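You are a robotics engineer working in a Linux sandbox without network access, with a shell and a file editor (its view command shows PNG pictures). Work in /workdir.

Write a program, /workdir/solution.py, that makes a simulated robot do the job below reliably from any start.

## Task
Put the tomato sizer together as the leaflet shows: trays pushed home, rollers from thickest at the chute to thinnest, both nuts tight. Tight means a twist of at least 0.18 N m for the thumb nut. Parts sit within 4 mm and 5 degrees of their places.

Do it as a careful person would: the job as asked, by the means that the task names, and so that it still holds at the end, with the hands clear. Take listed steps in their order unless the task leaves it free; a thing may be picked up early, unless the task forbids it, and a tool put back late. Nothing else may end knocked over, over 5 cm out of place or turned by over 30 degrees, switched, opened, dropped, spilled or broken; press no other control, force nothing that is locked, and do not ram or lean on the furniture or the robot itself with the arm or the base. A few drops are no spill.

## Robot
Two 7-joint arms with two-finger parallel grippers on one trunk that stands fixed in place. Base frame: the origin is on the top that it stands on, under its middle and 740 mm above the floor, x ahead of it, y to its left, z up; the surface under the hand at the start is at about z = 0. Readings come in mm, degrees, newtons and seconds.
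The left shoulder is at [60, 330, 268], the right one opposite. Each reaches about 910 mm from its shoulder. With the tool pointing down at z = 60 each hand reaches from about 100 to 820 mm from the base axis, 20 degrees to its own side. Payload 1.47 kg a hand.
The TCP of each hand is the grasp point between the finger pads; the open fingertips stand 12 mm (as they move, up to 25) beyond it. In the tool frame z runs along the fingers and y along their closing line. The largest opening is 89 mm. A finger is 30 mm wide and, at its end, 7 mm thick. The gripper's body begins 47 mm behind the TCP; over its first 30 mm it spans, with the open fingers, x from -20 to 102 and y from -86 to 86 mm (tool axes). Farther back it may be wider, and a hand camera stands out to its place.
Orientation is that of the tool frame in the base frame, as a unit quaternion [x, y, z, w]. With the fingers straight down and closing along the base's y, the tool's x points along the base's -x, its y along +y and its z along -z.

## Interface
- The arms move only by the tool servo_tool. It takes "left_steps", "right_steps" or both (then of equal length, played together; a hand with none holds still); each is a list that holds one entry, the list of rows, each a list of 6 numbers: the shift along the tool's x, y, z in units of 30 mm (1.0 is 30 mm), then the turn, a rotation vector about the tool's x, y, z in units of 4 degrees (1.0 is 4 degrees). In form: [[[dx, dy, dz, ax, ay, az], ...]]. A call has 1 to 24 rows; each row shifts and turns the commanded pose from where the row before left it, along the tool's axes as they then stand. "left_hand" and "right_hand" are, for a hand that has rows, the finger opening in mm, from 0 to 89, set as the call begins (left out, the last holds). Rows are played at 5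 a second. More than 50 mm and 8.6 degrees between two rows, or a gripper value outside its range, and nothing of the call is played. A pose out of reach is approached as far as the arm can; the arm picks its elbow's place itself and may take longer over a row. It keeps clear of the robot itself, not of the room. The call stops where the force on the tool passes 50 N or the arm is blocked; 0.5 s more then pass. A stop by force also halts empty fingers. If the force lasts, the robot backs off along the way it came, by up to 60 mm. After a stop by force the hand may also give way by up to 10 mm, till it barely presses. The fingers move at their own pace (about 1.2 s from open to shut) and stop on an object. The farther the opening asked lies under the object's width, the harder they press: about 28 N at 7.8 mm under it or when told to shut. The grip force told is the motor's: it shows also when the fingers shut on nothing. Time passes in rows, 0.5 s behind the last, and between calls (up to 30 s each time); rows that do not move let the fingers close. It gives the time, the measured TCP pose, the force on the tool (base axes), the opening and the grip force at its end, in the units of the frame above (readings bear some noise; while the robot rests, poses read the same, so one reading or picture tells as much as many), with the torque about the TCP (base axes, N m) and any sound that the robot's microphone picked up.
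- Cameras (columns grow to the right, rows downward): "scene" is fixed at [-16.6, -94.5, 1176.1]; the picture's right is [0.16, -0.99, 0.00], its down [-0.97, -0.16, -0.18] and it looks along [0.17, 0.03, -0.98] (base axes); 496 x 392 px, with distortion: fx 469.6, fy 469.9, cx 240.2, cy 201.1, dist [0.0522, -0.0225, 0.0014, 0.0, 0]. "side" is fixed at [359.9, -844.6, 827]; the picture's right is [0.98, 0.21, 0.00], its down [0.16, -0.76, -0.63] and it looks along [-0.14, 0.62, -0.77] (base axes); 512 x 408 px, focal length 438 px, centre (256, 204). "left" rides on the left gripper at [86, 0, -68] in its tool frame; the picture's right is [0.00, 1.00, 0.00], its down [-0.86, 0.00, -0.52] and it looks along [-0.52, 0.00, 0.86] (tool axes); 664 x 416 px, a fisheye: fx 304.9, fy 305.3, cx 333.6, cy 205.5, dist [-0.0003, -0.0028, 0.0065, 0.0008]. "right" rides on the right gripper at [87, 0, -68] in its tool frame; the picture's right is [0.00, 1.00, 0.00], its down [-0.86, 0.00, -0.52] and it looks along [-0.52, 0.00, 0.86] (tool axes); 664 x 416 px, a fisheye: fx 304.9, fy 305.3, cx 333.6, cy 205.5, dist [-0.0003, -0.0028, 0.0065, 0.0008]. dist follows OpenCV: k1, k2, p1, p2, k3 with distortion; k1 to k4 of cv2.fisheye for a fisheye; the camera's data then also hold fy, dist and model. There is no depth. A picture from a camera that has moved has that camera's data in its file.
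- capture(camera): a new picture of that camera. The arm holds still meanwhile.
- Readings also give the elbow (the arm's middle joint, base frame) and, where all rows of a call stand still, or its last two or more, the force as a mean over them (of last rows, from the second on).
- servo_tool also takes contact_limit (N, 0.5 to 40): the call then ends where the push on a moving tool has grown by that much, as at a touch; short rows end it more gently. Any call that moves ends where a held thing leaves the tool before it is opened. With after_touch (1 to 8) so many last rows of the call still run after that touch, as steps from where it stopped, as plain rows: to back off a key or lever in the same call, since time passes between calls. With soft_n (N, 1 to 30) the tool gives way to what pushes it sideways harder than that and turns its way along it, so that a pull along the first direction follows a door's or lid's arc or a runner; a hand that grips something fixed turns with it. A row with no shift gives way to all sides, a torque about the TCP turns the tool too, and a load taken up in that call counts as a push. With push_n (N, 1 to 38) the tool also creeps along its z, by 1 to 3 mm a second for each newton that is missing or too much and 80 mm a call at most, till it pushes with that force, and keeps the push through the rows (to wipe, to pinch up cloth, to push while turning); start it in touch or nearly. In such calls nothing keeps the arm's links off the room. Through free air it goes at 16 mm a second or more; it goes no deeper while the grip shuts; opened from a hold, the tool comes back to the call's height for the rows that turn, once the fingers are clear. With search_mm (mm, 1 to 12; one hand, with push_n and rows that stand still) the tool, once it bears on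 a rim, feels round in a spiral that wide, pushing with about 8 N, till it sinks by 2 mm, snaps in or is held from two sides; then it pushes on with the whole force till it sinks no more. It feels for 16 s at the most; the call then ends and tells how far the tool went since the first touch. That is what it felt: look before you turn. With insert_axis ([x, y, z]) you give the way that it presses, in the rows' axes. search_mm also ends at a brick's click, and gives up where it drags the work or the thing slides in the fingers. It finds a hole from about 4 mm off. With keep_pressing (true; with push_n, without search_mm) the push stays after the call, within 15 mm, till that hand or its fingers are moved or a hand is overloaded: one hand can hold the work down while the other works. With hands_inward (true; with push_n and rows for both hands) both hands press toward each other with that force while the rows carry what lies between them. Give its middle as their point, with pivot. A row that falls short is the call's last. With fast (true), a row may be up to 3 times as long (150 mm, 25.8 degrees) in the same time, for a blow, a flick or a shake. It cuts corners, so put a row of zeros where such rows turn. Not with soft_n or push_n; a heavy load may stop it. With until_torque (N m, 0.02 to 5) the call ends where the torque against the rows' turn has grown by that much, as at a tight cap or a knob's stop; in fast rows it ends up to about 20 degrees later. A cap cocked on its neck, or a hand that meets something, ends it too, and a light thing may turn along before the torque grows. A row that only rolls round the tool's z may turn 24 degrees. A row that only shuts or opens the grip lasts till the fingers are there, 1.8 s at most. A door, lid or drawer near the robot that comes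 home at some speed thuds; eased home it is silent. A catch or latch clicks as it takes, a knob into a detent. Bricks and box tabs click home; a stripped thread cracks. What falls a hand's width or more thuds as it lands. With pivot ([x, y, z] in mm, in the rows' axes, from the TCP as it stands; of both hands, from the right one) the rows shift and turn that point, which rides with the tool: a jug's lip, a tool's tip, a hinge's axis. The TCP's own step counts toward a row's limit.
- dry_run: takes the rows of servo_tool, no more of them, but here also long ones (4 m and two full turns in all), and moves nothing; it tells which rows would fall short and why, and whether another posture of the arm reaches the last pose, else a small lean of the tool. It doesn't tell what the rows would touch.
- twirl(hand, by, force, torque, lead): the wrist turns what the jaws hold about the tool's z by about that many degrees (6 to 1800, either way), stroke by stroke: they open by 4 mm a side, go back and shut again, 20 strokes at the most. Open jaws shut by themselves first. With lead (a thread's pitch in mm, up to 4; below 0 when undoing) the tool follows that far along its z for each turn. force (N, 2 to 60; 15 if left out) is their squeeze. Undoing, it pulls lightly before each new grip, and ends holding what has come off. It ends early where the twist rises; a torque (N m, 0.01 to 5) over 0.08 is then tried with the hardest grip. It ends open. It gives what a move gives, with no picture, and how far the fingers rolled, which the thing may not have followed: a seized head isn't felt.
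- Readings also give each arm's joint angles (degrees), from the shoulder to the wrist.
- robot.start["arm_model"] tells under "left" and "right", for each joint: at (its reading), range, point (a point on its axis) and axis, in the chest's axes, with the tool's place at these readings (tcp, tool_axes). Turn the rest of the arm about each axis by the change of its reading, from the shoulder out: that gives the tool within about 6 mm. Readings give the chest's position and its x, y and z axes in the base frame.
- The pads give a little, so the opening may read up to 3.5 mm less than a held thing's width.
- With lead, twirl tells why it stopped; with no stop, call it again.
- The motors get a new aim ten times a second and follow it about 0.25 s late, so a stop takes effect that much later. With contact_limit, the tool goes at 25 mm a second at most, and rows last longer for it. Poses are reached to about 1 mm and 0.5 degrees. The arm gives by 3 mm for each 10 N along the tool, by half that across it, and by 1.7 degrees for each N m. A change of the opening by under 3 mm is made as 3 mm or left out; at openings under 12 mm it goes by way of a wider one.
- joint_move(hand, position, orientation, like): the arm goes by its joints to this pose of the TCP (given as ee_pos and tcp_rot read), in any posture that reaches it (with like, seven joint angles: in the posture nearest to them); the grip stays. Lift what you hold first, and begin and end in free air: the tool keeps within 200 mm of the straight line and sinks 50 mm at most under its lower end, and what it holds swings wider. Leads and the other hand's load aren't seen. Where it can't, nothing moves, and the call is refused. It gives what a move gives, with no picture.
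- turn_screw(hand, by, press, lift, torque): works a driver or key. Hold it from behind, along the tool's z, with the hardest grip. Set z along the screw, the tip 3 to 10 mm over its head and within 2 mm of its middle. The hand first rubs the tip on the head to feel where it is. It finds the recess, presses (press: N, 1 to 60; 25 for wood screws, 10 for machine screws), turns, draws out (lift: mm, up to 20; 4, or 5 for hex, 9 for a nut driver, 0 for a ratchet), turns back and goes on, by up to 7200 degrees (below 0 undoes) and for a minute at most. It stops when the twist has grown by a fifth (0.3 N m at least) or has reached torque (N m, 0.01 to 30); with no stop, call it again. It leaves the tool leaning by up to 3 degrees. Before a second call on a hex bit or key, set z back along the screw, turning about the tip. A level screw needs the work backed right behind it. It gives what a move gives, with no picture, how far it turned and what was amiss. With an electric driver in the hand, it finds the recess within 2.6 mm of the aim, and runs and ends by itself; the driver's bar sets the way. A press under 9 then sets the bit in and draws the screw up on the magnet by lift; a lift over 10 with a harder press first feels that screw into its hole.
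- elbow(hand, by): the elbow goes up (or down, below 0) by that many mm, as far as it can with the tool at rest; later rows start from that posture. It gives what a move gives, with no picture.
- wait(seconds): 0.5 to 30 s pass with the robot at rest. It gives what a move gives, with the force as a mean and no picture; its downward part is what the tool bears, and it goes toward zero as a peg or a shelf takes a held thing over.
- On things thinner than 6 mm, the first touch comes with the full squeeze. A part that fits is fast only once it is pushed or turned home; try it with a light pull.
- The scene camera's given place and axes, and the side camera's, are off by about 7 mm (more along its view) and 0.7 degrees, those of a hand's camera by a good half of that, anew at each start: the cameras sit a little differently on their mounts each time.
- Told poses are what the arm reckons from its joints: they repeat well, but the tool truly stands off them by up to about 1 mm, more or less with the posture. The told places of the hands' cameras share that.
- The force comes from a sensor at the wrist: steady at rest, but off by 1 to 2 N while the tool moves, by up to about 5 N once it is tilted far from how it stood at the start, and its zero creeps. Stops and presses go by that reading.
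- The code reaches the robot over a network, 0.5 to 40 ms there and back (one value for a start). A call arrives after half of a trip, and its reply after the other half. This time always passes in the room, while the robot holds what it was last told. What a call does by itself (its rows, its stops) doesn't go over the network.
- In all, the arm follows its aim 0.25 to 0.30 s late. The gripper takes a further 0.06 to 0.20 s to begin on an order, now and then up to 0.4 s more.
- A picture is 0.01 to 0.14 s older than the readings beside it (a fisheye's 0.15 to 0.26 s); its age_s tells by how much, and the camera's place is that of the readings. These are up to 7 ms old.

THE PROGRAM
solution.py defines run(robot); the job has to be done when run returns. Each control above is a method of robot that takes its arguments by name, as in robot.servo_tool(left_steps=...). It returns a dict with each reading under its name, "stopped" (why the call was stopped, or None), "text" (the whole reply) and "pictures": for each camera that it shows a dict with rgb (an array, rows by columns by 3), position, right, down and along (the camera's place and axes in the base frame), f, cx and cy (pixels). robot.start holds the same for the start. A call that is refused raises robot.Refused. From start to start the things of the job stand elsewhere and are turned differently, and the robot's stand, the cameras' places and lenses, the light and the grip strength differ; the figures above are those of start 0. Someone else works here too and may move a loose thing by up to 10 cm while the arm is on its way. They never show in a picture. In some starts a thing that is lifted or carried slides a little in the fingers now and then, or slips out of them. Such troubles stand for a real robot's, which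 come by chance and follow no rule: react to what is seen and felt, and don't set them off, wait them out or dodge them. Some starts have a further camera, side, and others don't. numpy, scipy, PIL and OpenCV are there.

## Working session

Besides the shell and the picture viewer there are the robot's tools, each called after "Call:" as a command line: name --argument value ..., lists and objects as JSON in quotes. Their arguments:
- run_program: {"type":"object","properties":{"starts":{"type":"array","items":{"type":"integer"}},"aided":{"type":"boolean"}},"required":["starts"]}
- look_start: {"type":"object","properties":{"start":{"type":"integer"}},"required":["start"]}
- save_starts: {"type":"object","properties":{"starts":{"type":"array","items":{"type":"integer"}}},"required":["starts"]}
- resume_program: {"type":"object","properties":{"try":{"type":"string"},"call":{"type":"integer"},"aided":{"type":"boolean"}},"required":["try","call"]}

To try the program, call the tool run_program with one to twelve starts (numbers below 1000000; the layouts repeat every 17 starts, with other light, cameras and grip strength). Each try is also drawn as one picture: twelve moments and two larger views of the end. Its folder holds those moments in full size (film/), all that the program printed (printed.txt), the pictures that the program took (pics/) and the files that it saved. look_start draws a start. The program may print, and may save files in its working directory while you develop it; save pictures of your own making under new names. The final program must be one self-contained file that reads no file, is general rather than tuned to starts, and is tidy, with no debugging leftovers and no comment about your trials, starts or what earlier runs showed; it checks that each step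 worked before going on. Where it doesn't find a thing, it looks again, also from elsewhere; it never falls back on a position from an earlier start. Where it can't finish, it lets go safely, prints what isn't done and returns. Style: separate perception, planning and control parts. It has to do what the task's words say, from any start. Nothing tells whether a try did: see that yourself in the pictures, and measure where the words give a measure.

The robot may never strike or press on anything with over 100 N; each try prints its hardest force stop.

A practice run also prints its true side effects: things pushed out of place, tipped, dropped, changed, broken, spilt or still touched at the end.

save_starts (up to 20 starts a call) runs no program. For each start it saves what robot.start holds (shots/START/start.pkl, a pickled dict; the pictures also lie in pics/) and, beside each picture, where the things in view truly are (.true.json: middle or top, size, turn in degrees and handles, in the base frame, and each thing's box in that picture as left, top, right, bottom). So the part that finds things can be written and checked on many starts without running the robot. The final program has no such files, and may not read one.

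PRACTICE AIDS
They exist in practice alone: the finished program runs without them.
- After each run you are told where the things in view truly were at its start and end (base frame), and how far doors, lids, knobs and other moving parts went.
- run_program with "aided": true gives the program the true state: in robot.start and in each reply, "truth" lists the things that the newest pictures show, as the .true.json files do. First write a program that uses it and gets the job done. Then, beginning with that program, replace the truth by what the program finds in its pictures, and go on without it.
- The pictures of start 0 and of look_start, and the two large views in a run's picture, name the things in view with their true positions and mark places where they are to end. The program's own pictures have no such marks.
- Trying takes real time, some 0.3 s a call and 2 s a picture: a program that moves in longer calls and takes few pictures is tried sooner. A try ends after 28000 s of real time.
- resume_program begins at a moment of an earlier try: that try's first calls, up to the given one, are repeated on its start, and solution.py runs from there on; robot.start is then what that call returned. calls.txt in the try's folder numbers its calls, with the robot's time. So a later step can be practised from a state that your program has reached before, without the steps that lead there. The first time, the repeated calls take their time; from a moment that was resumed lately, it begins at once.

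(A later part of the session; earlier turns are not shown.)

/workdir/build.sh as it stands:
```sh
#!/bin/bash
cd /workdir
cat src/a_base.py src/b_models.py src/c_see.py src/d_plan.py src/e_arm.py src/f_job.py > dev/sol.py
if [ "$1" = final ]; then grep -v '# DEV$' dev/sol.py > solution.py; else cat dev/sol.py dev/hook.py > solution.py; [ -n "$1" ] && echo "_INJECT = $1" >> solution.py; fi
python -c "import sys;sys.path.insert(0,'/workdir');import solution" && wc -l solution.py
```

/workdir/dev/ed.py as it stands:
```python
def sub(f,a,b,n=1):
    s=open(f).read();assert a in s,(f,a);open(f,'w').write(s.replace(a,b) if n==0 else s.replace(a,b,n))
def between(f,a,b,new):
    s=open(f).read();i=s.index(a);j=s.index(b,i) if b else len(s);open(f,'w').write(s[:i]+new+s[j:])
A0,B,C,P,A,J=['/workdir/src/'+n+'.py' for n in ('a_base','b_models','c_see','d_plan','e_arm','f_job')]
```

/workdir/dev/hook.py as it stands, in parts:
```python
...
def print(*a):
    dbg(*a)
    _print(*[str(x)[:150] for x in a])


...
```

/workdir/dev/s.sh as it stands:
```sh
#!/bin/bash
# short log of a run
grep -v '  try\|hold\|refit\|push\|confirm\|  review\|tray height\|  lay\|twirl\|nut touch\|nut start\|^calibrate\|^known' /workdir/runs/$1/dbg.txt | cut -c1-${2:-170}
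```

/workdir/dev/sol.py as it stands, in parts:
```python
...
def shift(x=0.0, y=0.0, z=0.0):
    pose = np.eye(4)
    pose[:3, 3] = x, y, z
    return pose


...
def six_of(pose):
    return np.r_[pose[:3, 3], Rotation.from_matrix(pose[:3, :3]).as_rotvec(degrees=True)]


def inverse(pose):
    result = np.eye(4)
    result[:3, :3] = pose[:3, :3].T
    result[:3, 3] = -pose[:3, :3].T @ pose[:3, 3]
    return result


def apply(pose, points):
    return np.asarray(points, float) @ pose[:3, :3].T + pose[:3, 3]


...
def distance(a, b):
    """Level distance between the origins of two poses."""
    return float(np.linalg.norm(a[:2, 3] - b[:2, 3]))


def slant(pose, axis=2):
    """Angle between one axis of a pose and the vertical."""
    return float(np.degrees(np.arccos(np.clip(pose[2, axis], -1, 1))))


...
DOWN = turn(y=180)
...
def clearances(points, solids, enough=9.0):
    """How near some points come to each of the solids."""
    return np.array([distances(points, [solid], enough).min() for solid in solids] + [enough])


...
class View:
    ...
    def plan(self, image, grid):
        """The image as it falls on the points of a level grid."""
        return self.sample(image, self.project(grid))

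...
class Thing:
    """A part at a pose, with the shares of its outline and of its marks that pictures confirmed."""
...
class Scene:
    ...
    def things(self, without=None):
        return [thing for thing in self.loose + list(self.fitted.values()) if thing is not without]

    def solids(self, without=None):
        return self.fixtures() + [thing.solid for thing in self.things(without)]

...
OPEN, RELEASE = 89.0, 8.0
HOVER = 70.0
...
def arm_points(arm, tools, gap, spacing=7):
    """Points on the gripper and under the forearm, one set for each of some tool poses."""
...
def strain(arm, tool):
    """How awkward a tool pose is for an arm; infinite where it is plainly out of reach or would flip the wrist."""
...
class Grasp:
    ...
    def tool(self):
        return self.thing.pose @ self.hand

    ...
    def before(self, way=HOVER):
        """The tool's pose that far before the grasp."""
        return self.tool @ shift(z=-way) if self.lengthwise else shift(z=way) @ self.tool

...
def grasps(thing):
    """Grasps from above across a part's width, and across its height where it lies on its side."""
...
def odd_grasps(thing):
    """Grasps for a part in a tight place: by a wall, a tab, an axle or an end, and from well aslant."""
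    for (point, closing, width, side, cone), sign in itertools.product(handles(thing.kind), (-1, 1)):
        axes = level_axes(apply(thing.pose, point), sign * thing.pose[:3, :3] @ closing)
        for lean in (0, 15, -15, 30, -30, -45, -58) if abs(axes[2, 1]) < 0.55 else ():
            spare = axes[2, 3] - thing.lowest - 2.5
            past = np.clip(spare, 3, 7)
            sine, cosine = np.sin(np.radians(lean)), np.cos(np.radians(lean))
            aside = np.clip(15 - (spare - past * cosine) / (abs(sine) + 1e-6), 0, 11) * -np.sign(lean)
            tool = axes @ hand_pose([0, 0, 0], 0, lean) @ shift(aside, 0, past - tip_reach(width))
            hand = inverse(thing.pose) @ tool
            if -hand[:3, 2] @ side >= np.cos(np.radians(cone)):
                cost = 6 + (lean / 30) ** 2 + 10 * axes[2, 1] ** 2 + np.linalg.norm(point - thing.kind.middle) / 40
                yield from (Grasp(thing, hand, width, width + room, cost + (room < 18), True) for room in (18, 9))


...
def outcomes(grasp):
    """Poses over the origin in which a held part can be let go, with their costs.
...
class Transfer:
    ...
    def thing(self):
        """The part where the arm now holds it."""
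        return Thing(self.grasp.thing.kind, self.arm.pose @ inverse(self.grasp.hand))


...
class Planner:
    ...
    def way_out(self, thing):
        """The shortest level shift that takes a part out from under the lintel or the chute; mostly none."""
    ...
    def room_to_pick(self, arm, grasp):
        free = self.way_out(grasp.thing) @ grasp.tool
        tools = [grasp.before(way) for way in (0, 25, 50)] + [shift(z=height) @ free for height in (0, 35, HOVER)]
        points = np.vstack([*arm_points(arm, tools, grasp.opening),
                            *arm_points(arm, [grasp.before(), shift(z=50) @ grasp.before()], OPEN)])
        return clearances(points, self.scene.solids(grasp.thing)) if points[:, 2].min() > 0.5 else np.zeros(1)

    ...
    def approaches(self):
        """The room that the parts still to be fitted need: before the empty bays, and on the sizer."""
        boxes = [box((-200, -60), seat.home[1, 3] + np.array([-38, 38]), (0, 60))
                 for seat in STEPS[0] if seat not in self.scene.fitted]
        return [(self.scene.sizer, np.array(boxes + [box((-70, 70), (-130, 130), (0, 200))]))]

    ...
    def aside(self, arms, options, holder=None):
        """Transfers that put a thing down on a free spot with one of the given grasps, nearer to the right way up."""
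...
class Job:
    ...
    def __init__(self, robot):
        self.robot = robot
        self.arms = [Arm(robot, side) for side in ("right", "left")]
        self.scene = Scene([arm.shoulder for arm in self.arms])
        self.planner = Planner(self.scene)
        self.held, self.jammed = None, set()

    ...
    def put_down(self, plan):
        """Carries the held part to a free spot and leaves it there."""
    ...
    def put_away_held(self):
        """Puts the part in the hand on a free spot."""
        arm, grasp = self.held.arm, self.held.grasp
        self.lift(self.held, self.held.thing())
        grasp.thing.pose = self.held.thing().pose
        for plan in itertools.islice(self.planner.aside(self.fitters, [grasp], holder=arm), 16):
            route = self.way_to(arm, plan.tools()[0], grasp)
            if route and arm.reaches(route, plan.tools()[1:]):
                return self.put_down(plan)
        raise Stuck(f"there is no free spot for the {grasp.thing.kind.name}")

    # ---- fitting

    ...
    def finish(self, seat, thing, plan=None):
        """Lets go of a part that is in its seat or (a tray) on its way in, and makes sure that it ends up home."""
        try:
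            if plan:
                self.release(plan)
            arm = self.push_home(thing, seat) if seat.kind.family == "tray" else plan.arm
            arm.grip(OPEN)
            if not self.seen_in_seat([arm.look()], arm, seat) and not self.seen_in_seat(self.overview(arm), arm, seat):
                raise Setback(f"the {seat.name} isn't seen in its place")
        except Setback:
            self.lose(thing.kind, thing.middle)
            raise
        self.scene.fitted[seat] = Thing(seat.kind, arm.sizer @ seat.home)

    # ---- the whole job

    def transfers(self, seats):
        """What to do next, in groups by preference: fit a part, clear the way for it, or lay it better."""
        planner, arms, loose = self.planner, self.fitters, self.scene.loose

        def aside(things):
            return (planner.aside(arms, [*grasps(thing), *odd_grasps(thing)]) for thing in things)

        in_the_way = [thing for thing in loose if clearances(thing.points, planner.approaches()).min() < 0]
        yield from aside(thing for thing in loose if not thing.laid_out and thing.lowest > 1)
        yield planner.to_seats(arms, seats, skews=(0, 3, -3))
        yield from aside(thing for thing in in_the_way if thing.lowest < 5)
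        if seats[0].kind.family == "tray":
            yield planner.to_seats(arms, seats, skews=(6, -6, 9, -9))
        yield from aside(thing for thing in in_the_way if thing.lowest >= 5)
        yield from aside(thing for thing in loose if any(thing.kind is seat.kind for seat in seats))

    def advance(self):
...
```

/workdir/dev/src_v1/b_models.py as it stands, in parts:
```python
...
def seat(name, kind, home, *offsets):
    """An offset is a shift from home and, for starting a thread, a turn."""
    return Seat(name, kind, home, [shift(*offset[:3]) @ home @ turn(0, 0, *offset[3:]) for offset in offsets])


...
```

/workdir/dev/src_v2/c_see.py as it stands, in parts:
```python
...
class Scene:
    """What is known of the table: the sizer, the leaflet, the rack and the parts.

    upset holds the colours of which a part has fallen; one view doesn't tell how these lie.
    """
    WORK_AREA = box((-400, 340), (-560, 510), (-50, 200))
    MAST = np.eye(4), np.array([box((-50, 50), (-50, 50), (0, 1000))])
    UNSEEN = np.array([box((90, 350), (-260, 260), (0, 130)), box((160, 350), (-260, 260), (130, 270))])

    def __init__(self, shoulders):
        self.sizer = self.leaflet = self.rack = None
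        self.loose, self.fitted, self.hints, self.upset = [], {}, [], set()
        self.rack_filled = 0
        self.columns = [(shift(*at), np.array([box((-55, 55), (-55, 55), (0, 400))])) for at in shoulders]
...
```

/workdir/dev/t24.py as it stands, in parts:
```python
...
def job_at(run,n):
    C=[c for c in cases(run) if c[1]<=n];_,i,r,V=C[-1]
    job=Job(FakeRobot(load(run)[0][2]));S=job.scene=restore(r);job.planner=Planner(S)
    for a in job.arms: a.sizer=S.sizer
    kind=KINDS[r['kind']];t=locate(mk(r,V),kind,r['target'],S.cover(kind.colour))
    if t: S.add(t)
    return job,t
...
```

```bash
cd /workdir/dev && cat > t25.py <<'E'
from t24 import *
for a in sys.argv[1:]:
    run,n=a.split(':');job,t=job_at(run,int(n));S=job.scene;P=job.planner
    print(a,'sizer',six_of(S.sizer),'way',P.way_out(t)[:3,3],'leaflet',apply(inverse(S.sizer),S.leaflet[:3,3]),'rack',apply(inverse(S.sizer),S.rack[:3,3]),[(o.kind.name,apply(inverse(S.sizer),o.middle).round()) for o in S.loose if distance(o.pose,t.pose)<200 and o is not t])
    R=[]
    for g in [*grasps(t),*odd_grasps(t)]:
        if g.opening-g.width>10: continue
        for arm in job.arms:
            s=strain(arm,g.tool)
            if np.isfinite(s):
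                r=P.room_to_pick(arm,g);R.append((round(r.min(),1),int(r.argmin()),arm.side,round(s,1),g.lengthwise,round(slant(g.tool@DOWN)),apply(g.hand,[0,0,24]).round().tolist(),(inverse(S.sizer)@g.tool)[:3,2].round(2).tolist(),len(list(outcomes(g)))))
    for r in sorted(R,key=lambda r:-r[0])[:6]: print('  ',r)
E
timeout 550 python t25.py 028_start6:352 021_start5:522 028_start0:762 2>&1 | grep -v '  locate'
```

```text
028_start6:352 sizer [400.2 -55.2   0.4   0.    0.    0. ] way [-0. 30.  0.] leaflet [129.7   0.2   5.6] rack [-128.1  291.7   -0.4] [('thumb nut', array([ 30., 219.,   8.])), ('thinnest roller', array([-136.,  320.,   30.])), ('thin roller', array([-104.,  208.,   30.]))]
   (np.float64(0.3), 11, 'left', 0.2, True, 47, [55.0, -1.0, -4.0], [0.47, 0.56, -0.68], 1)
   (np.float64(0.0), 0, 'left', 0.3, True, 33, [-57.0, 1.0, -5.0], [-0.26, -0.48, -0.84], 1)
   (np.float64(0.0), 0, 'left', 0.4, True, 47, [-56.0, 1.0, -5.0], [-0.45, -0.57, -0.68], 1)
   (np.float64(0.0), 0, 'left', 0.5, True, 59, [-55.0, 1.0, -3.0], [-0.59, -0.62, -0.51], 1)
   (np.float64(0.0), 0, 'left', 0.0, True, 33, [-57.0, 1.0, -5.0], [-0.26, -0.48, -0.84], 1)
   (np.float64(0.0), 0, 'left', 0.2, True, 47, [5.0, 1.0, -5.0], [-0.45, -0.57, -0.68], 1)
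021_start5:522 sizer [400.   44.4   0.3   0.    0.    0. ] way [-0. 15.  0.] leaflet [113.2 -19.8   5.7] rack [-131.3  299.    -0.3] [('thumb nut', array([132., 240.,   8.])), ('thumb nut', array([ 58., 343.,   8.])), ('thinnest roller', array([-143.,  324.,   30.])), ('thin roller', array([-94., 220.,  30.]))]
   (np.float64(0.0), 0, 'right', 13.3, True, 59, [-55.0, 1.0, -3.0], [0.85, 0.09, -0.51], 1)
   (np.float64(0.0), 0, 'left', 3.4, True, 59, [55.0, 1.0, -3.0], [-0.84, 0.18, -0.51], 1)
   (np.float64(0.0), 0, 'right', 2.1, True, 33, [-4.0, 2.0, -6.0], [-0.49, 0.25, -0.84], 1)
   (np.float64(0.0), 0, 'left', 0.0, True, 33, [-4.0, 2.0, -6.0], [-0.49, 0.25, -0.84], 1)
   (np.float64(0.0), 0, 'right', 3.4, True, 33, [3.0, 2.0, -6.0], [0.51, 0.2, -0.84], 1)
   (np.float64(0.0), 0, 'right', 7.4, True, 47, [5.0, 1.0, -5.0], [0.72, 0.15, -0.68], 1)
028_start0:762 sizer [ 348.8 -104.9   -0.2    0.     0.     0.3] way [0. 0. 0.] leaflet [130.9  -1.9   6.2] rack [-48.6 382.7   0.2] [('thumb nut', array([ 48., 199.,   9.]))]
   (np.float64(0.0), 0, 'right', 0.3, False, 56, [-0.0, -0.0, 9.0], [-0.66, 0.51, -0.55], 1)
   (np.float64(0.0), 0, 'left', 5.2, False, 56, [-0.0, -0.0, 9.0], [-0.66, 0.51, -0.55], 1)
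   (np.float64(0.0), 0, 'right', 0.8, False, 31, [2.0, 1.0, 15.0], [0.15, -0.5, -0.85], 1)
   (np.float64(0.0), 0, 'right', 1.1, False, 32, [-2.0, -1.0, 11.0], [-0.53, 0.02, -0.85], 1)
   (np.float64(0.0), 0, 'left', 1.4, False, 32, [-2.0, -1.0, 11.0], [-0.53, 0.02, -0.85], 1)
   (np.float64(0.0), 0, 'right', 3.0, False, 32, [-1.0, -1.0, 11.0], [-0.3, -0.44, -0.85], 1)
```

```bash
cd /workdir/dev && cat > e16.py <<'E'
from ed import *
sub(P,"spare = axes[2, 3] - thing.lowest - 2.5","spare = axes[2, 3] - max(0.0, thing.lowest - 5) - 2.5 - (width / 2 + 12) * abs(axes[2, 1])")
E
python e16.py; cd ..; ./build.sh; cd dev; cat > t25.py <<'E'
from t24 import *
import sol
def rooms(P,arm,grasp):
    free = P.way_out(grasp.thing) @ grasp.tool
    sets=[*arm_points(arm,[grasp.before(way) for way in (0, 25, 50)] + [shift(z=height) @ free for height in (0, 35, HOVER)],grasp.opening),*arm_points(arm, [grasp.before(), shift(z=50) @ grasp.before()], OPEN)]
    M=np.array([np.r_[clearances(p,P.scene.solids(grasp.thing))[:-1],p[:,2].min()] for p in sets]);k=np.unravel_index(M.argmin(),M.shape)
    names=['mast','sizer','surr','leaflet','rack']+[t.kind.name for t in P.scene.things(grasp.thing)]+['table']
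    return round(float(M.min()),1),int(k[0]),names[k[1]]
for a in sys.argv[1:]:
    run,n=a.split(':');job,t=job_at(run,int(n));S=job.scene;P=job.planner
    print(a);R=[]
    for g in [*grasps(t),*odd_grasps(t)]:
        if g.opening-g.width>10: continue
        arm=min(job.arms,key=lambda arm:strain(arm,g.tool));s=strain(arm,g.tool)
        if np.isfinite(s):
                R.append((*rooms(P,arm,g),arm.side,round(s,1),g.lengthwise,round(slant(g.tool@DOWN)),apply(g.hand,[0,0,24]).round().tolist(),(inverse(S.sizer)@g.tool)[:3,2].round(2).tolist(),len(list(outcomes(g)))))
    for r in sorted(R,key=lambda r:-r[0])[:7]: print('  ',r)
E
timeout 550 python t25.py 028_start6:352 021_start5:522 028_start0:762 2>&1 | grep -v '  locate'
```

```text
2333 solution.py
028_start6:352
   (1.0, 6, 'surr', 'left', 0.6, True, 52, [-48.0, -1.0, 2.0], [-0.33, -0.72, -0.61], 1)
   (0.3, 3, 'thin roller', 'left', 0.2, True, 47, [55.0, -1.0, -4.0], [0.47, 0.56, -0.68], 1)
   (-0.0, 0, 'table', 'left', 0.6, True, 63, [-21.0, -4.0, 6.0], [-0.5, -0.73, -0.46], 1)
   (-0.2, 0, 'thumb nut', 'left', 0.4, True, 41, [-47.0, 0.0, -1.0], [-0.12, -0.65, -0.75], 1)
   (-0.2, 0, 'thumb nut', 'left', 0.0, True, 41, [-47.0, 0.0, -1.0], [-0.12, -0.65, -0.75], 1)
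   (-0.2, 0, 'thin roller', 'left', 0.4, True, 52, [-20.0, -2.0, 4.0], [-0.33, -0.72, -0.61], 1)
   (-0.8, 0, 'thumb nut', 'left', 1.4, True, 33, [-48.0, 2.0, -3.0], [0.1, -0.54, -0.84], 1)
021_start5:522
   (-1.2, 5, 'sizer', 'left', 2.9, True, 30, [57.0, -0.0, -5.0], [-0.5, 0.03, -0.87], 1)
   (-3.8, 0, 'sizer', 'left', 0.0, True, 33, [54.0, -2.0, -4.0], [-0.28, -0.47, -0.84], 1)
   (-4.3, 0, 'sizer', 'left', 2.0, True, 33, [11.0, -0.0, -0.0], [0.23, -0.5, -0.84], 1)
   (-4.3, 0, 'sizer', 'left', 4.6, True, 33, [11.0, -0.0, -0.0], [0.23, -0.5, -0.84], 1)
   (-4.7, 0, 'sizer', 'left', 0.0, True, 30, [60.0, -3.0, -5.0], [-0.03, -0.5, -0.87], 1)
   (-4.7, 0, 'sizer', 'left', 3.0, True, 30, [60.0, -3.0, -5.0], [-0.03, -0.5, -0.87], 1)
   (-4.8, 0, 'rack', 'right', 7.2, True, 33, [11.0, -0.0, -2.0], [0.49, -0.25, -0.84], 1)
028_start0:762
   (-1.1, 0, 'table', 'left', 0.0, True, 41, [-4.0, -4.0, 1.0], [-0.15, -0.64, -0.76], 1)
   (-1.1, 0, 'table', 'left', 2.2, True, 41, [-4.0, -4.0, 1.0], [-0.15, -0.64, -0.76], 1)
   (-1.5, 0, 'sizer', 'left', 1.6, False, 29, [-2.0, -1.0, 11.0], [-0.43, -0.22, -0.87], 2)
   (-1.5, 0, 'sizer', 'left', 0.0, False, 29, [-2.0, -1.0, 11.0], [-0.43, -0.22, -0.87], 1)
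   (-1.5, 0, 'table', 'left', 3.0, True, 52, [-2.0, -2.0, 0.0], [0.01, -0.79, -0.62], 1)
   (-1.6, 4, 'sizer', 'right', 3.8, True, 59, [-2.0, -1.0, -1.0], [0.47, -0.72, -0.51], 1)
   (-1.6, 0, 'sizer', 'left', 0.0, True, 32, [-6.0, -5.0, 3.0], [-0.3, -0.44, -0.85], 2)
```

```bash
cd /workdir/dev && cat > e17.py <<'E'
from ed import *
sub(J,'''        def aside(things):
            return (planner.aside(arms, [*grasps(thing), *odd_grasps(thing)]) for thing in things)

        in_the_way = [thing for thing in loose if clearances(thing.points, planner.approaches()).min() < 0]
''','''        def aside(things):
            return (planner.aside(arms, [*grasps(thing), *odd_grasps(thing)]) for thing in things
                    if not thing.laid_out or self.shifted.count(thing.kind) < 3)

        wanted = [thing for thing in loose if any(thing.kind is seat.kind for seat in seats)]
        in_the_way = [thing for thing in loose if clearances(thing.points, planner.approaches()).min() < 0]
        crowded = [thing.solid for thing in wanted + in_the_way]
''')
sub(J,'''        yield from aside(thing for thing in loose if any(thing.kind is seat.kind for seat in seats))
''','''        yield from aside(wanted)
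        yield from aside(thing for thing in loose if thing not in wanted and clearances(thing.points, crowded, 50).min() < 50)
''')
sub(J,'''"""What to do next, in groups by preference: fit a part, clear the way for it, or lay it better."""''','''"""What to do next, in groups by preference: fit a part, clear its way, lay it better, or make room round it."""''')
sub(J,"self.held, self.jammed = None, set()","self.held, self.jammed, self.shifted = None, set(), []")
sub(J,'''        else:
            self.put_down(plan)

    def recover''','''        else:
            self.shifted += [plan.grasp.thing.kind] * plan.grasp.thing.laid_out
            self.put_down(plan)

    def recover''')
sub(J,'''        self.scene.fitted[seat] = Thing(seat.kind, arm.sizer @ seat.home)

    # ---- the whole job''','''        self.scene.fitted[seat], self.shifted = Thing(seat.kind, arm.sizer @ seat.home), []

    # ---- the whole job''')
sub(J,"self.shifted += [plan.grasp.thing.kind] * plan.grasp.thing.laid_out","if plan.grasp.thing.laid_out:\n                self.shifted.append(plan.grasp.thing.kind)")
E
python e17.py; cd ..; ./build.sh; python dev/h.py pics 028_start12 3 4; dev/s.sh 028_start12 150 | tail -22; ls runs/028_start12 runs/028_start12/film | head -40
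```

```text
2339 solution.py
  LOST at [-133.4 -153.8  145.3] from [-161.  -184.8   -0. ] #121
  untwist right [-72.7 -29.1  -1.8 129.1  -0.9  80.1   1. ] None #126
  TRUTH red tray [([-23, 57, 21], 0), ([-23, 0, 21], 0), ([-146, -133, 18], 179)] #128
lead red tray [ 247.8 -624.8    0. ] #128
  locate red tray 3 4587 [ 239.6 -590.4   25.7] [ 239.8 -588.7   20.1] 178 1.4 0.84 0.5 1.0 [(1.04, 178), (0.82, 0), (0.8, 180), (0.73, 0)] #143
PLAN aside right 245.6 #145
lead red tray [ 199.5 -694.7    0. ] #156
  locate red tray 3 4013 [ 185.8 -694.7   26.9] [ 186.  -692.5   25. ] 90 -0.0 0.85 0.43 1.0 [(1.1, 90), (0.97, 90), (0.9, 90)] #170
PLAN aside right 293.6 #172
lead red tray [ 159.5 -694.6    0. ] #183
  locate red tray 3 4638 [ 147.3 -695.    19.2] [ 147.  -695.2   17. ] 0 -0.0 0.96 0.7 1.0 [(1.32, 0), (1.09, 0), (0.86, 180), (0.73, 180)] #197
PLAN red tray right 341.9 #199
PLAN thickest roller right 398.0 #231
PLAN thick roller right 428.8 #251
Trying again: dropped on purpose. #261
  LOST at [-157.7  380.1  188.8] from [-207.2  403.2   30. ] #261
  TRUTH thick roller [([-416, 695, 17], 11)] #268
lead thick roller [240.6 -72.5   0. ] #268
lead thick roller [ 319.8 -159.1    0. ] #283
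lead thick roller [ 399.6 -454.7    0. ] #301
Giving up: the thick roller is nowhere to be seen. #373
Not done: thick roller, thin roller, thinnest roller, back keeper bar, front keeper bar, back thumb nut, front thumb nut. #375
runs/028_start12:
calls.txt
dbg.txt
film
film.png
log.pkl
pics
printed.txt
solution.py

runs/028_start12/film:
00_0s.png
01_25s.png
02_72s.png
03_99s.png
04_130s.png
05_162s.png
06_216s.png
07_273s.png
08_340s.png
09_420s.png
10_557s.png
11_627s.pngTraceback (most recent call last):
  File "/workdir/dev/h.py", line 34, in <module>
    v=pic(run,int(a));im=np.ascontiguousarray(bgr(v)[::-1,::-1] if v.tool is not None else bgr(v));cv2.putText(im,f'{run} {v.n}',(5,400),0,.6,(0,255,255),2);ims.append(im)
  File "/workdir/dev/h.py", line 19, in pic
    c=[s for s in shots(run) if s[0]<=n];return c[-1][3]()
                                                ~^^^^
IndexError: list index out of range
```

View /workdir/start0/pics/000_side.png

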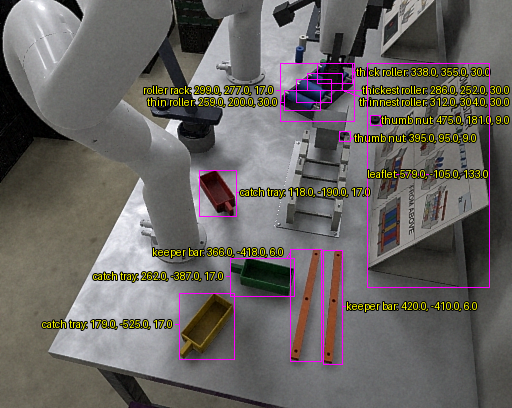

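```bash
cd /workdir && sed -i 's/WORK_AREA = box((-400, 340)/WORK_AREA = box((-470, 340)/' src/c_see.py && ./build.sh && for r in runs/01[4-9]* runs/02*; do n=$(grep -c 'slipped' $r/dbg.txt 2>/dev/null); [ "$n" != 0 ] && [ -n "$n" ] && echo "$r $n $(grep -A1 slipped $r/dbg.txt | grep LOST | sed 's/  */ /g; s/#.*//' | tr '\n' ';' | cut -c1-200)"; done
```

```text
2339 solution.py
runs/016_start11 2  LOST at [-100.6 57.2 99.3] from [-75.4 56.4 3.6] ; LOST at [-105.2 58.6 93.8] from [-78.5 55.2 4.1] ;
runs/016_start2 1  LOST at [-147.5 308.9 114.3] from [-154.1 310. 29.9] ;
runs/016_start3 1  LOST at [ 19.8 -306.1 198.7] from [ 20.1 -306.7 -0.3] ;
runs/019_start11 2  LOST at [-191.9 119.2 67.8] from [-192.5 121.2 29.6] ;
runs/019_start14 3  LOST at [-155. -304.5 105. ] from [-159.2 -280.3 92.3] ; LOST at [-111.3 156.5 189.6] from [-218. 166.8 30.2] ; LOST at [ 162.4 -244.4 323.8] from [ 186.7 -350.3 0.2] ;
runs/021_start14 4  LOST at [-121.9 -294. 98.6] from [-125. 13. 27.9] ; LOST at [ 187.2 -350.6 49. ] from [ 187.1 -350.2 -0. ] ; LOST at [ 38.9 280.6 199.9] from [ 0.2 359.9 -0. ] ;
runs/021_start2 3  LOST at [-165.7 -157.4 113.5] from [-222.5 -166.7 33.9] ; LOST at [-144.1 -331.4 106.4] from [-141.3 -313.1 33.9] ; LOST at [ -84.4 -301.5 101.4] from [-158.7 -324.3 33.9] ;
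runs/021_start8 4  LOST at [-104.6 -428.3 112.3] from [-160. -457. 33.6] ; LOST at [ -33.1 -329.3 169.7] from [-141.2 -369.6 -0.4] ; LOST at [ 66.4 -201.9 198.9] from [ 79.9 -320.9 -0.4] ; LOST at [158. 278.6 198. ] fr
runs/022_start2 1  LOST at [ -80.4 -366.2 89.5] from [ -80.1 -360.5 7.7] ;
runs/025_start2 1  LOST at [-194.8 -40.1 107.9] from [-173.5 -41.7 -0.4] ;
runs/027_start38 1  LOST at [ 26.8 -288.3 197.9] from [ 20.6 -300.2 0. ] ;
runs/027_start39 1  LOST at [ -45. -437.3 172.5] from [ -62.8 -456.8 -0.2] ;
runs/027_start40 1  LOST at [ 92.8 -257. 49.2] from [ 92. -257.5 -0.4] ;
runs/028_start0 1 
runs/028_start10 4  LOST at [ -41.5 -296.3 106.4] from [ -60.3 -297.4 -0.1] ; LOST at [-214.3 -377. 107.7] from [-195.2 -366.4 -0.1] ; LOST at [-137.9 -60.1 144.6] from [-240.8 -199. -0.1] ; LOST at [ 99.7 223.3 198.9] 
runs/028_start3 2  LOST at [-302.1 -439.5 108.6] from [-280. -440. -0.4] ; LOST at [-302.3 -438.9 107.4] from [-280.1 -439.8 -0.4] ;
```

```bash
cd /workdir && ./build.sh '{"count":{"nut":3},"span":[0.05,0.5],"p":1,"seed":2}'
```

```text
2340 solution.py
```

Call:
run_program --starts '[10,3,14,8]' --aided true

```text
start 10: the program ran to its end; ended at 1850 s after 834 calls; force stops 0; side effects: none; picture: runs/029_start10/film.png
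truly, at the start (base frame, mm): catch tray middle [354.0, -751.0, 17.0], turned 93.0 degrees; catch tray middle [192.0, -828.0, 17.0], turned -62.0 degrees; catch tray middle [192.0, -560.0, 17.0], turned -73.0 degrees; thickest roller middle [210.0, -159.0, 30.0], turned -77.0 degrees; thick roller middle [185.0, -46.0, 30.0], turned -77.0 degrees; thin roller middle [223.0, -216.0, 30.0], turned -77.0 degrees; thinnest roller middle [198.0, -103.0, 30.0], turned -77.0 degrees; keeper bar middle [501.0, -768.0, 6.0], turned -89.0 degrees; keeper bar middle [460.0, -761.0, 6.0], turned -88.0 degrees; thumb nut middle [467.0, -205.0, 9.0], turned -90.0 degrees; thumb nut middle [511.0, -132.0, 9.0], turned -165.0 degrees; peel plate middle [425.0, 125.0, 36.0], turned -90.0 degrees; retaining cap middle [345.0, 90.0, 8.0], turned -90.0 degrees; plate stand middle [425.0, 125.0, 8.0], turned -90.0 degrees; guide roller middle [265.0, 90.0, 25.0], turned -90.0 degrees; roller rack middle [204.0, -132.0, 17.0], turned -77.0 degrees
truly, at the end (base frame, mm): catch tray middle [377.0, -397.0, 21.0], turned -90.0 degrees; catch tray middle [377.0, -455.0, 21.0], turned -90.0 degrees; catch tray middle [377.0, -513.0, 21.0], turned -90.0 degrees; thickest roller middle [400.0, -371.0, 70.0], turned -90.0 degrees; thick roller middle [400.0, -427.0, 70.0], turned -90.0 degrees; thin roller middle [400.0, -484.0, 70.0], turned -90.0 degrees; thinnest roller middle [400.0, -539.0, 70.0], turned -90.0 degrees; keeper bar middle [349.0, -456.0, 84.0], turned -90.0 degrees; keeper bar middle [452.0, -455.0, 84.0], turned -90.0 degrees; thumb nut middle [452.0, -455.0, 99.0], turned -138.0 degrees; thumb nut middle [348.0, -455.0, 99.0], turned -90.0 degrees; basil label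 roll middle [275.0, 690.0, 23.0], turned -90.0 degrees; hub flange middle [280.0, 575.0, 25.0], turned -90.0 degrees; cover flange middle [420.0, 575.0, 9.0], turned -90.0 degrees
Trying again: the part slipped out of the right hand.
Trying again: the part slipped out of the right hand.
Trying again: dropped on purpose.
Trying again: dropped on purpose.
Trying again: the part slipped out of the right hand.
Trying again: dropped on purpose.
Trying again: no hand can take the thumb nut.
Trying again: no hand can take the thumb nut.
Trying again: the part slipped out of the right hand.
Trying again: the part slipped out of the right hand.
The sizer is put together.

start 3: the program ran to its end; ended at 1703 s after 793 calls; force stops 0; side effects: none; picture: runs/029_start3/film.png
truly, at the start (base frame, mm): catch tray middle [343.0, -479.0, 17.0], turned -14.0 degrees; catch tray middle [80.0, -499.0, 17.0], turned -105.0 degrees; catch tray middle [198.0, -207.0, 17.0], turned 23.0 degrees; thickest roller middle [226.0, 166.0, 30.0], turned -127.0 degrees; thick roller middle [296.0, 259.0, 30.0], turned -127.0 degrees; thin roller middle [192.0, 119.0, 30.0], turned -127.0 degrees; thinnest roller middle [261.0, 212.0, 30.0], turned -127.0 degrees; keeper bar middle [420.0, -462.0, 6.0], turned -91.0 degrees; keeper bar middle [475.0, -492.0, 6.0], turned -90.0 degrees; thumb nut middle [473.0, 47.0, 9.0], turned 103.0 degrees; thumb nut middle [495.0, 176.0, 9.0], turned -45.0 degrees; leaflet middle [610.0, -175.0, 133.0], turned -90.0 degrees; roller rack middle [243.0, 189.0, 17.0], turned -127.0 degrees
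truly, at the end (base frame, mm): catch tray middle [377.0, -98.0, 21.0], turned -90.0 degrees; catch tray middle [377.0, -156.0, 21.0], turned -90.0 degrees; catch tray middle [377.0, -213.0, 21.0], turned -90.0 degrees; thickest roller middle [399.0, -71.0, 70.0], turned -90.0 degrees; thick roller middle [400.0, -127.0, 70.0], turned -90.0 degrees; thin roller middle [400.0, -183.0, 70.0], turned -90.0 degrees; thinnest roller middle [401.0, -239.0, 70.0], turned 90.0 degrees; keeper bar middle [348.0, -156.0, 84.0], turned 90.0 degrees; keeper bar middle [452.0, -155.0, 84.0], turned 90.0 degrees; thumb nut middle [442.0, 205.0, 9.0], turned 27.0 degrees; thumb nut middle [452.0, -155.0, 99.0], turned 124.0 degrees; guide roller middle [265.0, 460.0, 25.0], turned -90.0 degrees; retaining cap middle [345.0, 460.0, 8.0], turned -90.0 degrees; peel plate middle [425.0, 425.0, 36.0], turned -90.0 degrees; guide roller middle [265.0, 390.0, 25.0], turned -90.0 degrees; retaining cap middle [345.0, 390.0, 8.0], turned -90.0 degrees
Trying again: the part slipped out of the right hand.
Trying again: the fingers don't get down to the red tray.
Trying again: dropped on purpose.
Trying again: the part slipped out of the right hand.
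Trying again: dropped on purpose.
Trying again: dropped on purpose.
Trying again: the left arm didn't get through: it fell short.
Trying again: the left arm didn't get through: it fell short.
Trying again: the left arm didn't get through: it fell short.
Trying again: the left arm didn't get through: it fell short.
Trying again: the left arm didn't get through: it fell short.
Trying again: the left arm didn't get through: it fell short.
Trying again: the left arm didn't get through: it fell short.
Trying again: the left arm didn't get through: it fell short.
Trying again: the left arm didn't get through: it fell short.
Giving up: the left arm didn't get through: it fell short.
Giving up: the left arm didn't get through: it fell short.
Not done: front thumb nut.

start 14: the program ran to its end; ended at 2242 s after 958 calls; force stops 0; side effects: none; picture: runs/029_start14/film.png
truly, at the start (base frame, mm): catch tray middle [187.0, -518.0, 17.0], turned -95.0 degrees; catch tray middle [237.0, -699.0, 17.0], turned 57.0 degrees; catch tray middle [219.0, -309.0, 17.0], turned -164.0 degrees; thickest roller middle [182.0, -89.0, 30.0], turned -97.0 degrees; thick roller middle [197.0, 26.0, 30.0], turned -97.0 degrees; thin roller middle [175.0, -146.0, 30.0], turned -97.0 degrees; thinnest roller middle [189.0, -31.0, 30.0], turned -97.0 degrees; keeper bar middle [400.0, -572.0, 6.0], turned -90.0 degrees; keeper bar middle [588.0, -604.0, 6.0], turned -145.0 degrees; thumb nut middle [481.0, 55.0, 9.0], turned 147.0 degrees; thumb nut middle [350.0, 91.0, 9.0], turned 14.0 degrees; leaflet middle [621.0, -260.0, 133.0], turned -89.0 degrees; roller rack middle [186.0, -61.0, 17.0], turned -97.0 degrees
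truly, at the end (base frame, mm): catch tray middle [377.0, -197.0, 21.0], turned -90.0 degrees; catch tray middle [377.0, -255.0, 21.0], turned -90.0 degrees; catch tray middle [377.0, -313.0, 21.0], turned -90.0 degrees; thickest roller middle [399.0, -171.0, 70.0], turned -90.0 degrees; thick roller middle [400.0, -226.0, 70.0], turned -90.0 degrees; thin roller middle [400.0, -282.0, 70.0], turned -90.0 degrees; thinnest roller middle [401.0, -339.0, 70.0], turned -90.0 degrees; keeper bar middle [452.0, -255.0, 84.0], turned 90.0 degrees; keeper bar middle [348.0, -256.0, 84.0], turned -90.0 degrees; thumb nut middle [348.0, -255.0, 99.0], turned 50.0 degrees; thumb nut middle [452.0, -255.0, 99.0], turned -65.0 degrees; hub flange middle [280.0, 775.0, 25.0], turned -90.0 degrees; guide roller middle [265.0, 360.0, 25.0], turned -90.0 degrees; cover flange middle [420.0, 775.0, 9.0], turned -90.0 degrees
Trying again: dropped on purpose.
Trying again: dropped on purpose.
Trying again: dropped on purpose.
Trying again: the right arm didn't get through: it fell short.
Trying again: the part slipped out of the left hand.
Trying again: the part slipped out of the left hand.
Trying again: no hand can take the thumb nut.
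Trying again: no hand can take the thumb nut.
Trying again: no hand can take the thumb nut.
The sizer is put together.

start 8: the program ran to its end; ended at 3394 s after 1715 calls; force stops 0; side effects: none; picture: runs/029_start8/film.png
truly, at the start (base frame, mm): catch tray middle [251.0, -298.0, 17.0], turned 91.0 degrees; catch tray middle [303.0, -431.0, 17.0], turned 81.0 degrees; catch tray middle [134.0, -47.0, 17.0], turned -144.0 degrees; thickest roller middle [336.0, 296.0, 30.0], turned -85.0 degrees; thick roller middle [326.0, 411.0, 30.0], turned -85.0 degrees; thin roller middle [341.0, 238.0, 30.0], turned -85.0 degrees; thinnest roller middle [331.0, 353.0, 30.0], turned -85.0 degrees; keeper bar middle [403.0, -318.0, 6.0], turned -92.0 degrees; keeper bar middle [547.0, -344.0, 6.0], turned 147.0 degrees; thumb nut middle [457.0, 203.0, 9.0], turned 172.0 degrees; thumb nut middle [455.0, 437.0, 9.0], turned 145.0 degrees; leaflet middle [624.0, -2.0, 133.0], turned -92.0 degrees; roller rack middle [334.0, 324.0, 17.0], turned -85.0 degrees
truly, at the end (base frame, mm): catch tray middle [377.0, 52.0, 21.0], turned -90.0 degrees; catch tray middle [377.0, -5.0, 21.0], turned -90.0 degrees; catch tray middle [377.0, -63.0, 21.0], turned -90.0 degrees; thickest roller middle [400.0, 79.0, 70.0], turned -90.0 degrees; thick roller middle [399.0, 23.0, 70.0], turned -90.0 degrees; thin roller middle [400.0, -33.0, 70.0], turned -90.0 degrees; thinnest roller middle [399.0, -90.0, 70.0], turned -90.0 degrees; keeper bar middle [452.0, -5.0, 84.0], turned -90.0 degrees; keeper bar middle [348.0, -5.0, 84.0], turned -90.0 degrees; thumb nut middle [452.0, -5.0, 99.0], turned 44.0 degrees; thumb nut middle [524.0, 355.0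, 14.0], turned 0.0 degrees; guide roller middle [265.0, 610.0, 25.0], turned -90.0 degrees; guide roller middle [265.0, 540.0, 25.0], turned -90.0 degrees; retaining cap middle [345.0, 610.0, 8.0], turned -90.0 degrees; retaining cap middle [345.0, 540.0, 8.0], turned -90.0 degrees; peel plate middle [425.0, 575.0, 36.0], turned -90.0 degrees
Trying again: dropped on purpose.
Trying again: dropped on purpose.
Trying again: the fingers didn't close on the thumb nut.
Trying again: dropped on purpose.
Trying again: the part slipped out of the left hand.
Giving up: it takes too many tries.
Not done: front thumb nut.
```

```bash
cd /workdir && dev/s.sh 029_start3 170 | tail -32
```

```text
PLAN aside left 1326.8 #688
lead thumb nut [400.6 164.6   0. ] #699
  untwist left [-72.4 -29.   -2.  129.   -1.   80.1   1.1] None #707
  locate thumb nut 3 162 [401.7 159.3  14.1] [402.2 159.6  13.5] 90 0.0 0.77 0.42 1.0 [(1.01, 90), (0.72, 0), (0.61, 90), (0.5, 90)] #718
  locate thumb nut 3 63 [364.3  -6.7  47.4] [365.4 -24.   25.3] 88 11.7 0.63 0.5 1.0 [(0.83, 88), (0.49, 85), (0.38, 134), (0.38, 47)] #718
PLAN aside left 1401.3 #720
lead thumb nut [480.7 284.4   0. ] #732
  locate thumb nut 3 231 [481.  283.4  12.5] [481.8 284.3   8.5] 0 -0.0 1.0 0.8 1.0 [(1.4, 0), (0.96, 180), (0.94, 180)] #746
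PLAN back thumb nut left 1451.3 #748
PLAN aside left 1639.3 #779
lead thumb nut [440.6 204.5   0. ] #790
Trying again: the left arm didn't get through: it fell short. #793
lead thumb nut [440.6 204.5   0. ] #796
Trying again: the left arm didn't get through: it fell short. #797
lead thumb nut [440.6 204.5   0. ] #800
Trying again: the left arm didn't get through: it fell short. #801
lead thumb nut [440.6 204.5   0. ] #804
Trying again: the left arm didn't get through: it fell short. #805
lead thumb nut [440.6 204.5   0. ] #808
Trying again: the left arm didn't get through: it fell short. #809
lead thumb nut [440.6 204.5   0. ] #812
Trying again: the left arm didn't get through: it fell short. #813
lead thumb nut [440.6 204.5   0. ] #816
Trying again: the left arm didn't get through: it fell short. #817
lead thumb nut [440.6 204.5   0. ] #820
Trying again: the left arm didn't get through: it fell short. #821
lead thumb nut [440.6 204.5   0. ] #824
Trying again: the left arm didn't get through: it fell short. #825
lead thumb nut [440.6 204.5   0. ] #828
Giving up: the left arm didn't get through: it fell short. #829
Giving up: the left arm didn't get through: it fell short. #830
Not done: front thumb nut. #830
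```

```bash
cd /workdir && dev/s.sh 029_start8 130 | sed -n '/back thumb nut/,$p' | head -60
```

```text
PLAN back thumb nut left 529.9 #299
Trying again: dropped on purpose. #312
  LOST at [ 53.9 441.3 149. ] from [ 54.  441.6  -0.4] #312
  TRUTH thumb nut [([57, 208, 9], 0), ([25, 356, 14], 90)] #318
lead thumb nut [453.6 437.3   0. ] #318
  locate thumb nut 3 215 [425.  350.3  14.6] [424.2 350.4  13.5] 90 0.0 0.96 0.45 1.0 [(1.22, 90), (0.61, 90), (0.57, 0), (0.55, 0
PLAN aside left 588.5 #334
lead thumb nut [560.4 314.8   0. ] #345
  locate thumb nut 3 276 [407.5 322.8  27.8] [406.1 319.1  36.5] 51 23.8 0.78 0.5 1.0 [(0.98, 51), (0.71, 64), (0.63, 45), (0.57, 
  locate thumb nut 3 244 [560.5 316.3  12.7] [560.3 315.4   8.5] 0 -0.0 0.99 0.77 1.0 [(1.38, 0), (1.37, 0), (0.64, 180), (0.62, 9
PLAN back thumb nut left 644.5 #363
Trying again: dropped on purpose. #376
  LOST at [158.6 266.1 174.5] from [159.7 320.8  -0.4] #376
  TRUTH thumb nut [] #383
lead thumb nut [559.5 265.3   0. ] #383
  locate thumb nut 3 306 [401.1 327.3  19.1] [399.6 319.6  22.1] 55 9.1 1.0 0.5 1.0 [(1.2, 55), (1.14, 72), (0.59, 180), (0.59, 90
PLAN aside left 709.0 #401
lead thumb nut [520.4 354.8   0. ] #412
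  locate thumb nut 3 203 [529.7 425.    8.7] [529.2 427.1   8.5] 180 0.0 1.0 0.78 1.0 [(1.39, 180), (0.95, 0)] #426
PLAN aside left 756.6 #428
Trying again: the fingers didn't close on the thumb nut. #434
lead thumb nut [399.6 319.6   0. ] #437
  locate thumb nut 3 214 [519.6 356.   13.4] [519.  356.   13.5] 90 0.0 1.0 0.5 1.0 [(1.28, 90), (0.67, 90), (0.67, 0), (0.65, 90)
PLAN aside left 804.8 #456
lead thumb nut [200.4 154.9   0. ] #468
  locate thumb nut 2 622 [61.2 40.8 51.8] [62.1 37.6 49.1] 19 38.8 0.2 0.22 1.0 [(0.29, 19), (0.28, 67)] #478
  locate thumb nut 2 207 [202.3 150.6  14.4] [202.  150.6  13.5] 90 0.0 1.0 0.52 1.0 [(1.29, 90), (0.75, 90), (0.62, 90), (0.6, 18
PLAN aside left 865.1 #480
lead thumb nut [520.4 354.8   0. ] #491
  locate thumb nut 3 194 [522.7 353.7  13.9] [522.3 354.6  13.5] 90 -0.0 1.0 0.48 1.0 [(1.27, 90), (0.65, 90), (0.61, 90), (0.52, 
PLAN aside left 918.6 #508
lead thumb nut [200.3 114.9   0. ] #520
  locate thumb nut 3 205 [324.   74.2  15.4] [330.9  70.5   8.5] 180 0.0 0.36 0.22 1.0 [(0.53, 180), (0.47, 0), (0.36, 125), (0.35
  locate thumb nut 3 175 [198.  111.7  14.4] [198.6 111.3  13.5] 90 0.0 1.0 0.5 1.0 [(1.28, 90), (0.72, 90), (0.52, 0)] #534
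PLAN aside left 976.4 #536
lead thumb nut [520.4 354.8   0. ] #547
  locate thumb nut 3 198 [520.7 354.1  14.5] [519.9 354.8  13.5] 90 0.0 0.99 0.63 1.0 [(1.32, 90), (0.68, 90), (0.57, 0), (0.53, 9
PLAN aside left 1027.9 #565
lead thumb nut [200.4 154.9   0. ] #577
  locate thumb nut 2 650 [59.7 40.9 49.1] [56.5 42.2 53. ] 100 38.2 0.3 0.0 1.0 [(0.3, 100), (0.23, 74)] #587
  locate thumb nut 2 266 [201.7 153.8  12.5] [200.2 153.2   8.5] 0 -0.0 1.0 0.6 1.0 [(1.32, 0), (0.76, 180), (0.56, 90), (0.49, 90
PLAN back thumb nut left 1086.4 #589
Trying again: dropped on purpose. #602
  LOST at [-200.   158.1  124.1] from [-200.2  158.2   -0.4] #602
  untwist left [-72.6 -28.8  -2.  128.8  -0.8  80.3   0.8] None #608
  TRUTH thumb nut [([-172, -95, 14], 90), ([120, 360, 14], 90)] #610
lead thumb nut [200.  151.6   0. ] #610
  locate thumb nut 3 185 [357.3 153.9 111.8] [354.2 152.8 117.8] 135 102.2 0.34 0.17 1.0 [(0.41, 135), (0.24, 110), (0.22, 73), (0
lead thumb nut [399.6 319.6   0. ] #626
  locate thumb nut 3 119 [379.9 171.7 139.7] [379.9 171.7 139.7] 90 126.2 0.0 0.5 0.17 [(0.2, 90)] #641
lead thumb nut [400.3  -5.2   0. ] #645
  locate thumb nut 3 191 [231.2 -97.7  16.1] [226.9 -99.8  13.5] 90 0.0 1.0 0.48 1.0 [(1.27, 90), (1.01, 90), (0.95, 90), (0.91, 9
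PLAN aside left 1220.1 #663
lead thumb nut [520.4 354.8   0. ] #674
  locate thumb nut 3 191 [519.3 353.5  14.2] [519.  354.1  13.5] 90 0.0 1.0 0.55 1.0 [(1.3, 90), (0.67, 90), (0.59, 90), (0.52, 0)
PLAN aside right 1290.4 #694
lead thumb nut [ 200.3 -125.1    0. ] #705
  locate thumb nut 3 1350 [ 74.2 -29.9  98.5] [ 63.3 -23.9  88.1] 53 75.3 0.37 0.18 1.0 [(0.44, 53), (0.39, 128)] #720
  locate thumb nut 3 169 [ 193.9 -120.    14.9] [ 193.9 -118.8   13.5] 90 0.0 0.98 0.5 1.0 [(1.26, 90), (0.58, 90), (0.57, 90), (0
  untwist right [-72.8 -28.9  -1.7 129.   -0.8  80.1   0.7] None #723
```

```bash
cd /workdir && python dev/h.py calls 029_start3 786 799 | cut -c1-330; sed -n '/#426/,/#591/p' runs/029_start8/dbg.txt | grep -v locate | cut -c1-150 | awk '/try/{c++; if(c>4) next} !/try/{c=0} {print}'
```

```text
786 servo_tool 23 {} 1655.5 [427.8, 191.5, 66.4] [1.8, 1.0, 4.4] 27.4 [ 22  18  27 142 -80  73 158] []
787 servo_tool 21 {'contact_limit': 3.0} 1660.2 [428.0, 191.9, 25.8] [1.6, 0.8, 4.9] 27.4 [ 24  26  25 140 -84  74 164] []
788 servo_tool 1 {'left_hand': 35.0} 1661.3 [428.1, 191.7, 25.8] [1.5, 0.9, 5.0] 35.3 [ 24  26  25 140 -84  74 164] []
789 servo_tool 5 {} 1662.9 [427.6, 192.3, 95.9] [1.8, 1.0, 5.1] 35.3 [ 22  12  28 144 -76  71 153] []
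790 dry_run 24 {} ['every row is in reach']
791 servo_tool 24 {'left_hand': 89.0} 1668.3 [442.2, 204.0, 145.9] [0.4, -0.2, -1.3] 88.9 [ 160  -23 -146  107 -175  -52   90] []
792 servo_tool 9 {'left_hand': 89.0} 1669.6 [442.0, 207.9, 146.7] [0.3, -0.1, -0.9] 88.9 [ 174  -23 -160  103 -176  -57   72] ['left hand out of reach, approached as far as the arm can: row 4 (row 4: joint 1, 5 at its end (1 is at the shoulder); short by 2.0 mm and 4.0 degrees)']
793 servo_tool 1 {'left_hand': 89.0} 1670.3 [441.9, 207.9, 146.6] [0.2, -0.1, -1.0] 88.9 [ 174  -23 -160  103 -176  -57   73] []
794 servo_tool 2 {} 1671.2 [441.3, 208.4, 170.1] [0.0, 0.1, -0.7] 88.9 [ 173  -22 -159  102 -176  -60   73] []
795 servo_tool 1 {'left_hand': 89.0} 1672.0 [441.8, 208.5, 170.1] [0.1, -0.5, -0.8] 88.9 [ 173  -22 -159  101 -176  -60   73] []
796 servo_tool 24 {'left_hand': 89.0} 1676.4 [383.2, 498.4, 316.7] [0.2, -0.5, 0.1] 88.9 [ 138   -5 -169   96 -176  -76  124] ['left hand out of reach, approached as far as the arm can: row 19 (row 19: joint 3, 5 at its end (1 is at the shoulder); short by 9.0 mm and 3.0 degrees)']
797 servo_tool 1 {'left_hand': 89.0} 1677.2 [383.4, 498.5, 317.0] [0.4, -0.2, 0.0] 88.9 [ 138   -5 -169   96 -176  -76  124] []
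798 servo_tool 1 {} 1677.9 [383.4, 498.5, 317.0] [0.4, -0.1, 0.0] 88.9 [ 138   -5 -169   96 -176  -76  124] []
  try left aside thumb nut [ 357.   -2.   40. -185.   -0.  -28.] [ 461.   -1.   79. -271.   -0.    7.] 45.0 True True #427
PLAN aside left 756.6 #428
  refit thumb nut [0. 0. 0. 0. 0. 0.] 0.0 0.0 #430
Trying again: the fingers didn't close on the thumb nut. #434
lead thumb nut [399.6 319.6   0. ] #437
  try left aside thumb nut [ 484.   11.   32. -129.    0.  -28.] [ 207.  -47.   67. -137.    0.   62.] 45.0 True False #454
  try left aside thumb nut [ 484.   11.   32. -129.    0.  -28.] [ 243.  -55.   67. -325.    0.   62.] 45.0 True True #455
PLAN aside left 804.8 #456
  refit thumb nut [0. 0. 0. 0. 0. 0.] 1.0 1.0 #458
lead thumb nut [200.4 154.9   0. ] #468
  try left aside thumb nut [460.   3.  34. -87.   0.  -0.] [461.   3.  75. -87.   0.  -0.] 45.0 True True #479
PLAN aside left 865.1 #480
  refit thumb nut [ 0.   0.2 -0.2 -0.9 -0.   0. ] 1.0 1.0 #482
lead thumb nut [520.4 354.8   0. ] #491
  try left aside thumb nut [ 233.  -50.   34. -234.   -0.  -15.] [ 258.  -58.   74. -103.    0.  -15.] 35.0 True True #507
PLAN aside left 918.6 #508
  refit thumb nut [ 0.  -0.5 -0.  -0.3  0.   0. ] 0.92 1.0 #510
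lead thumb nut [200.3 114.9   0. ] #520
  try left aside thumb nut [463.   3.  34. -87.   0.  -0.] [461.   3.  75. -87.   0.  -0.] 45.0 True True #535
PLAN aside left 976.4 #536
  refit thumb nut [ 0.  -0.5 -0.8 -0.7  0.   0. ] 1.0 1.0 #538
lead thumb nut [520.4 354.8   0. ] #547
  try left aside thumb nut [ 276.  -57.   32. -192.    0.  -28.] [ 214.  -55.   67. -235.    0.   62.] 45.0 True False #563
  try left aside thumb nut [ 276.  -57.   32. -192.    0.  -28.] [ 239.  -54.   67. -324.    0.   62.] 45.0 True True #564
PLAN aside left 1027.9 #565
  refit thumb nut [ 0.   0.4 -0.6  0.2  0.   0. ] 1.0 1.0 #567
lead thumb nut [200.4 154.9   0. ] #577
  try left back thumb nut [ 226.  -52.   29. -195.   -0.   -0.] [ 516.  -41.  136. -221.   -0.   -0.] 45.0 True True #588
PLAN back thumb nut left 1086.4 #589
  refit thumb nut [-0.   0.2 -0.   0.   0.   0. ] 1.0 1.0 #591
```

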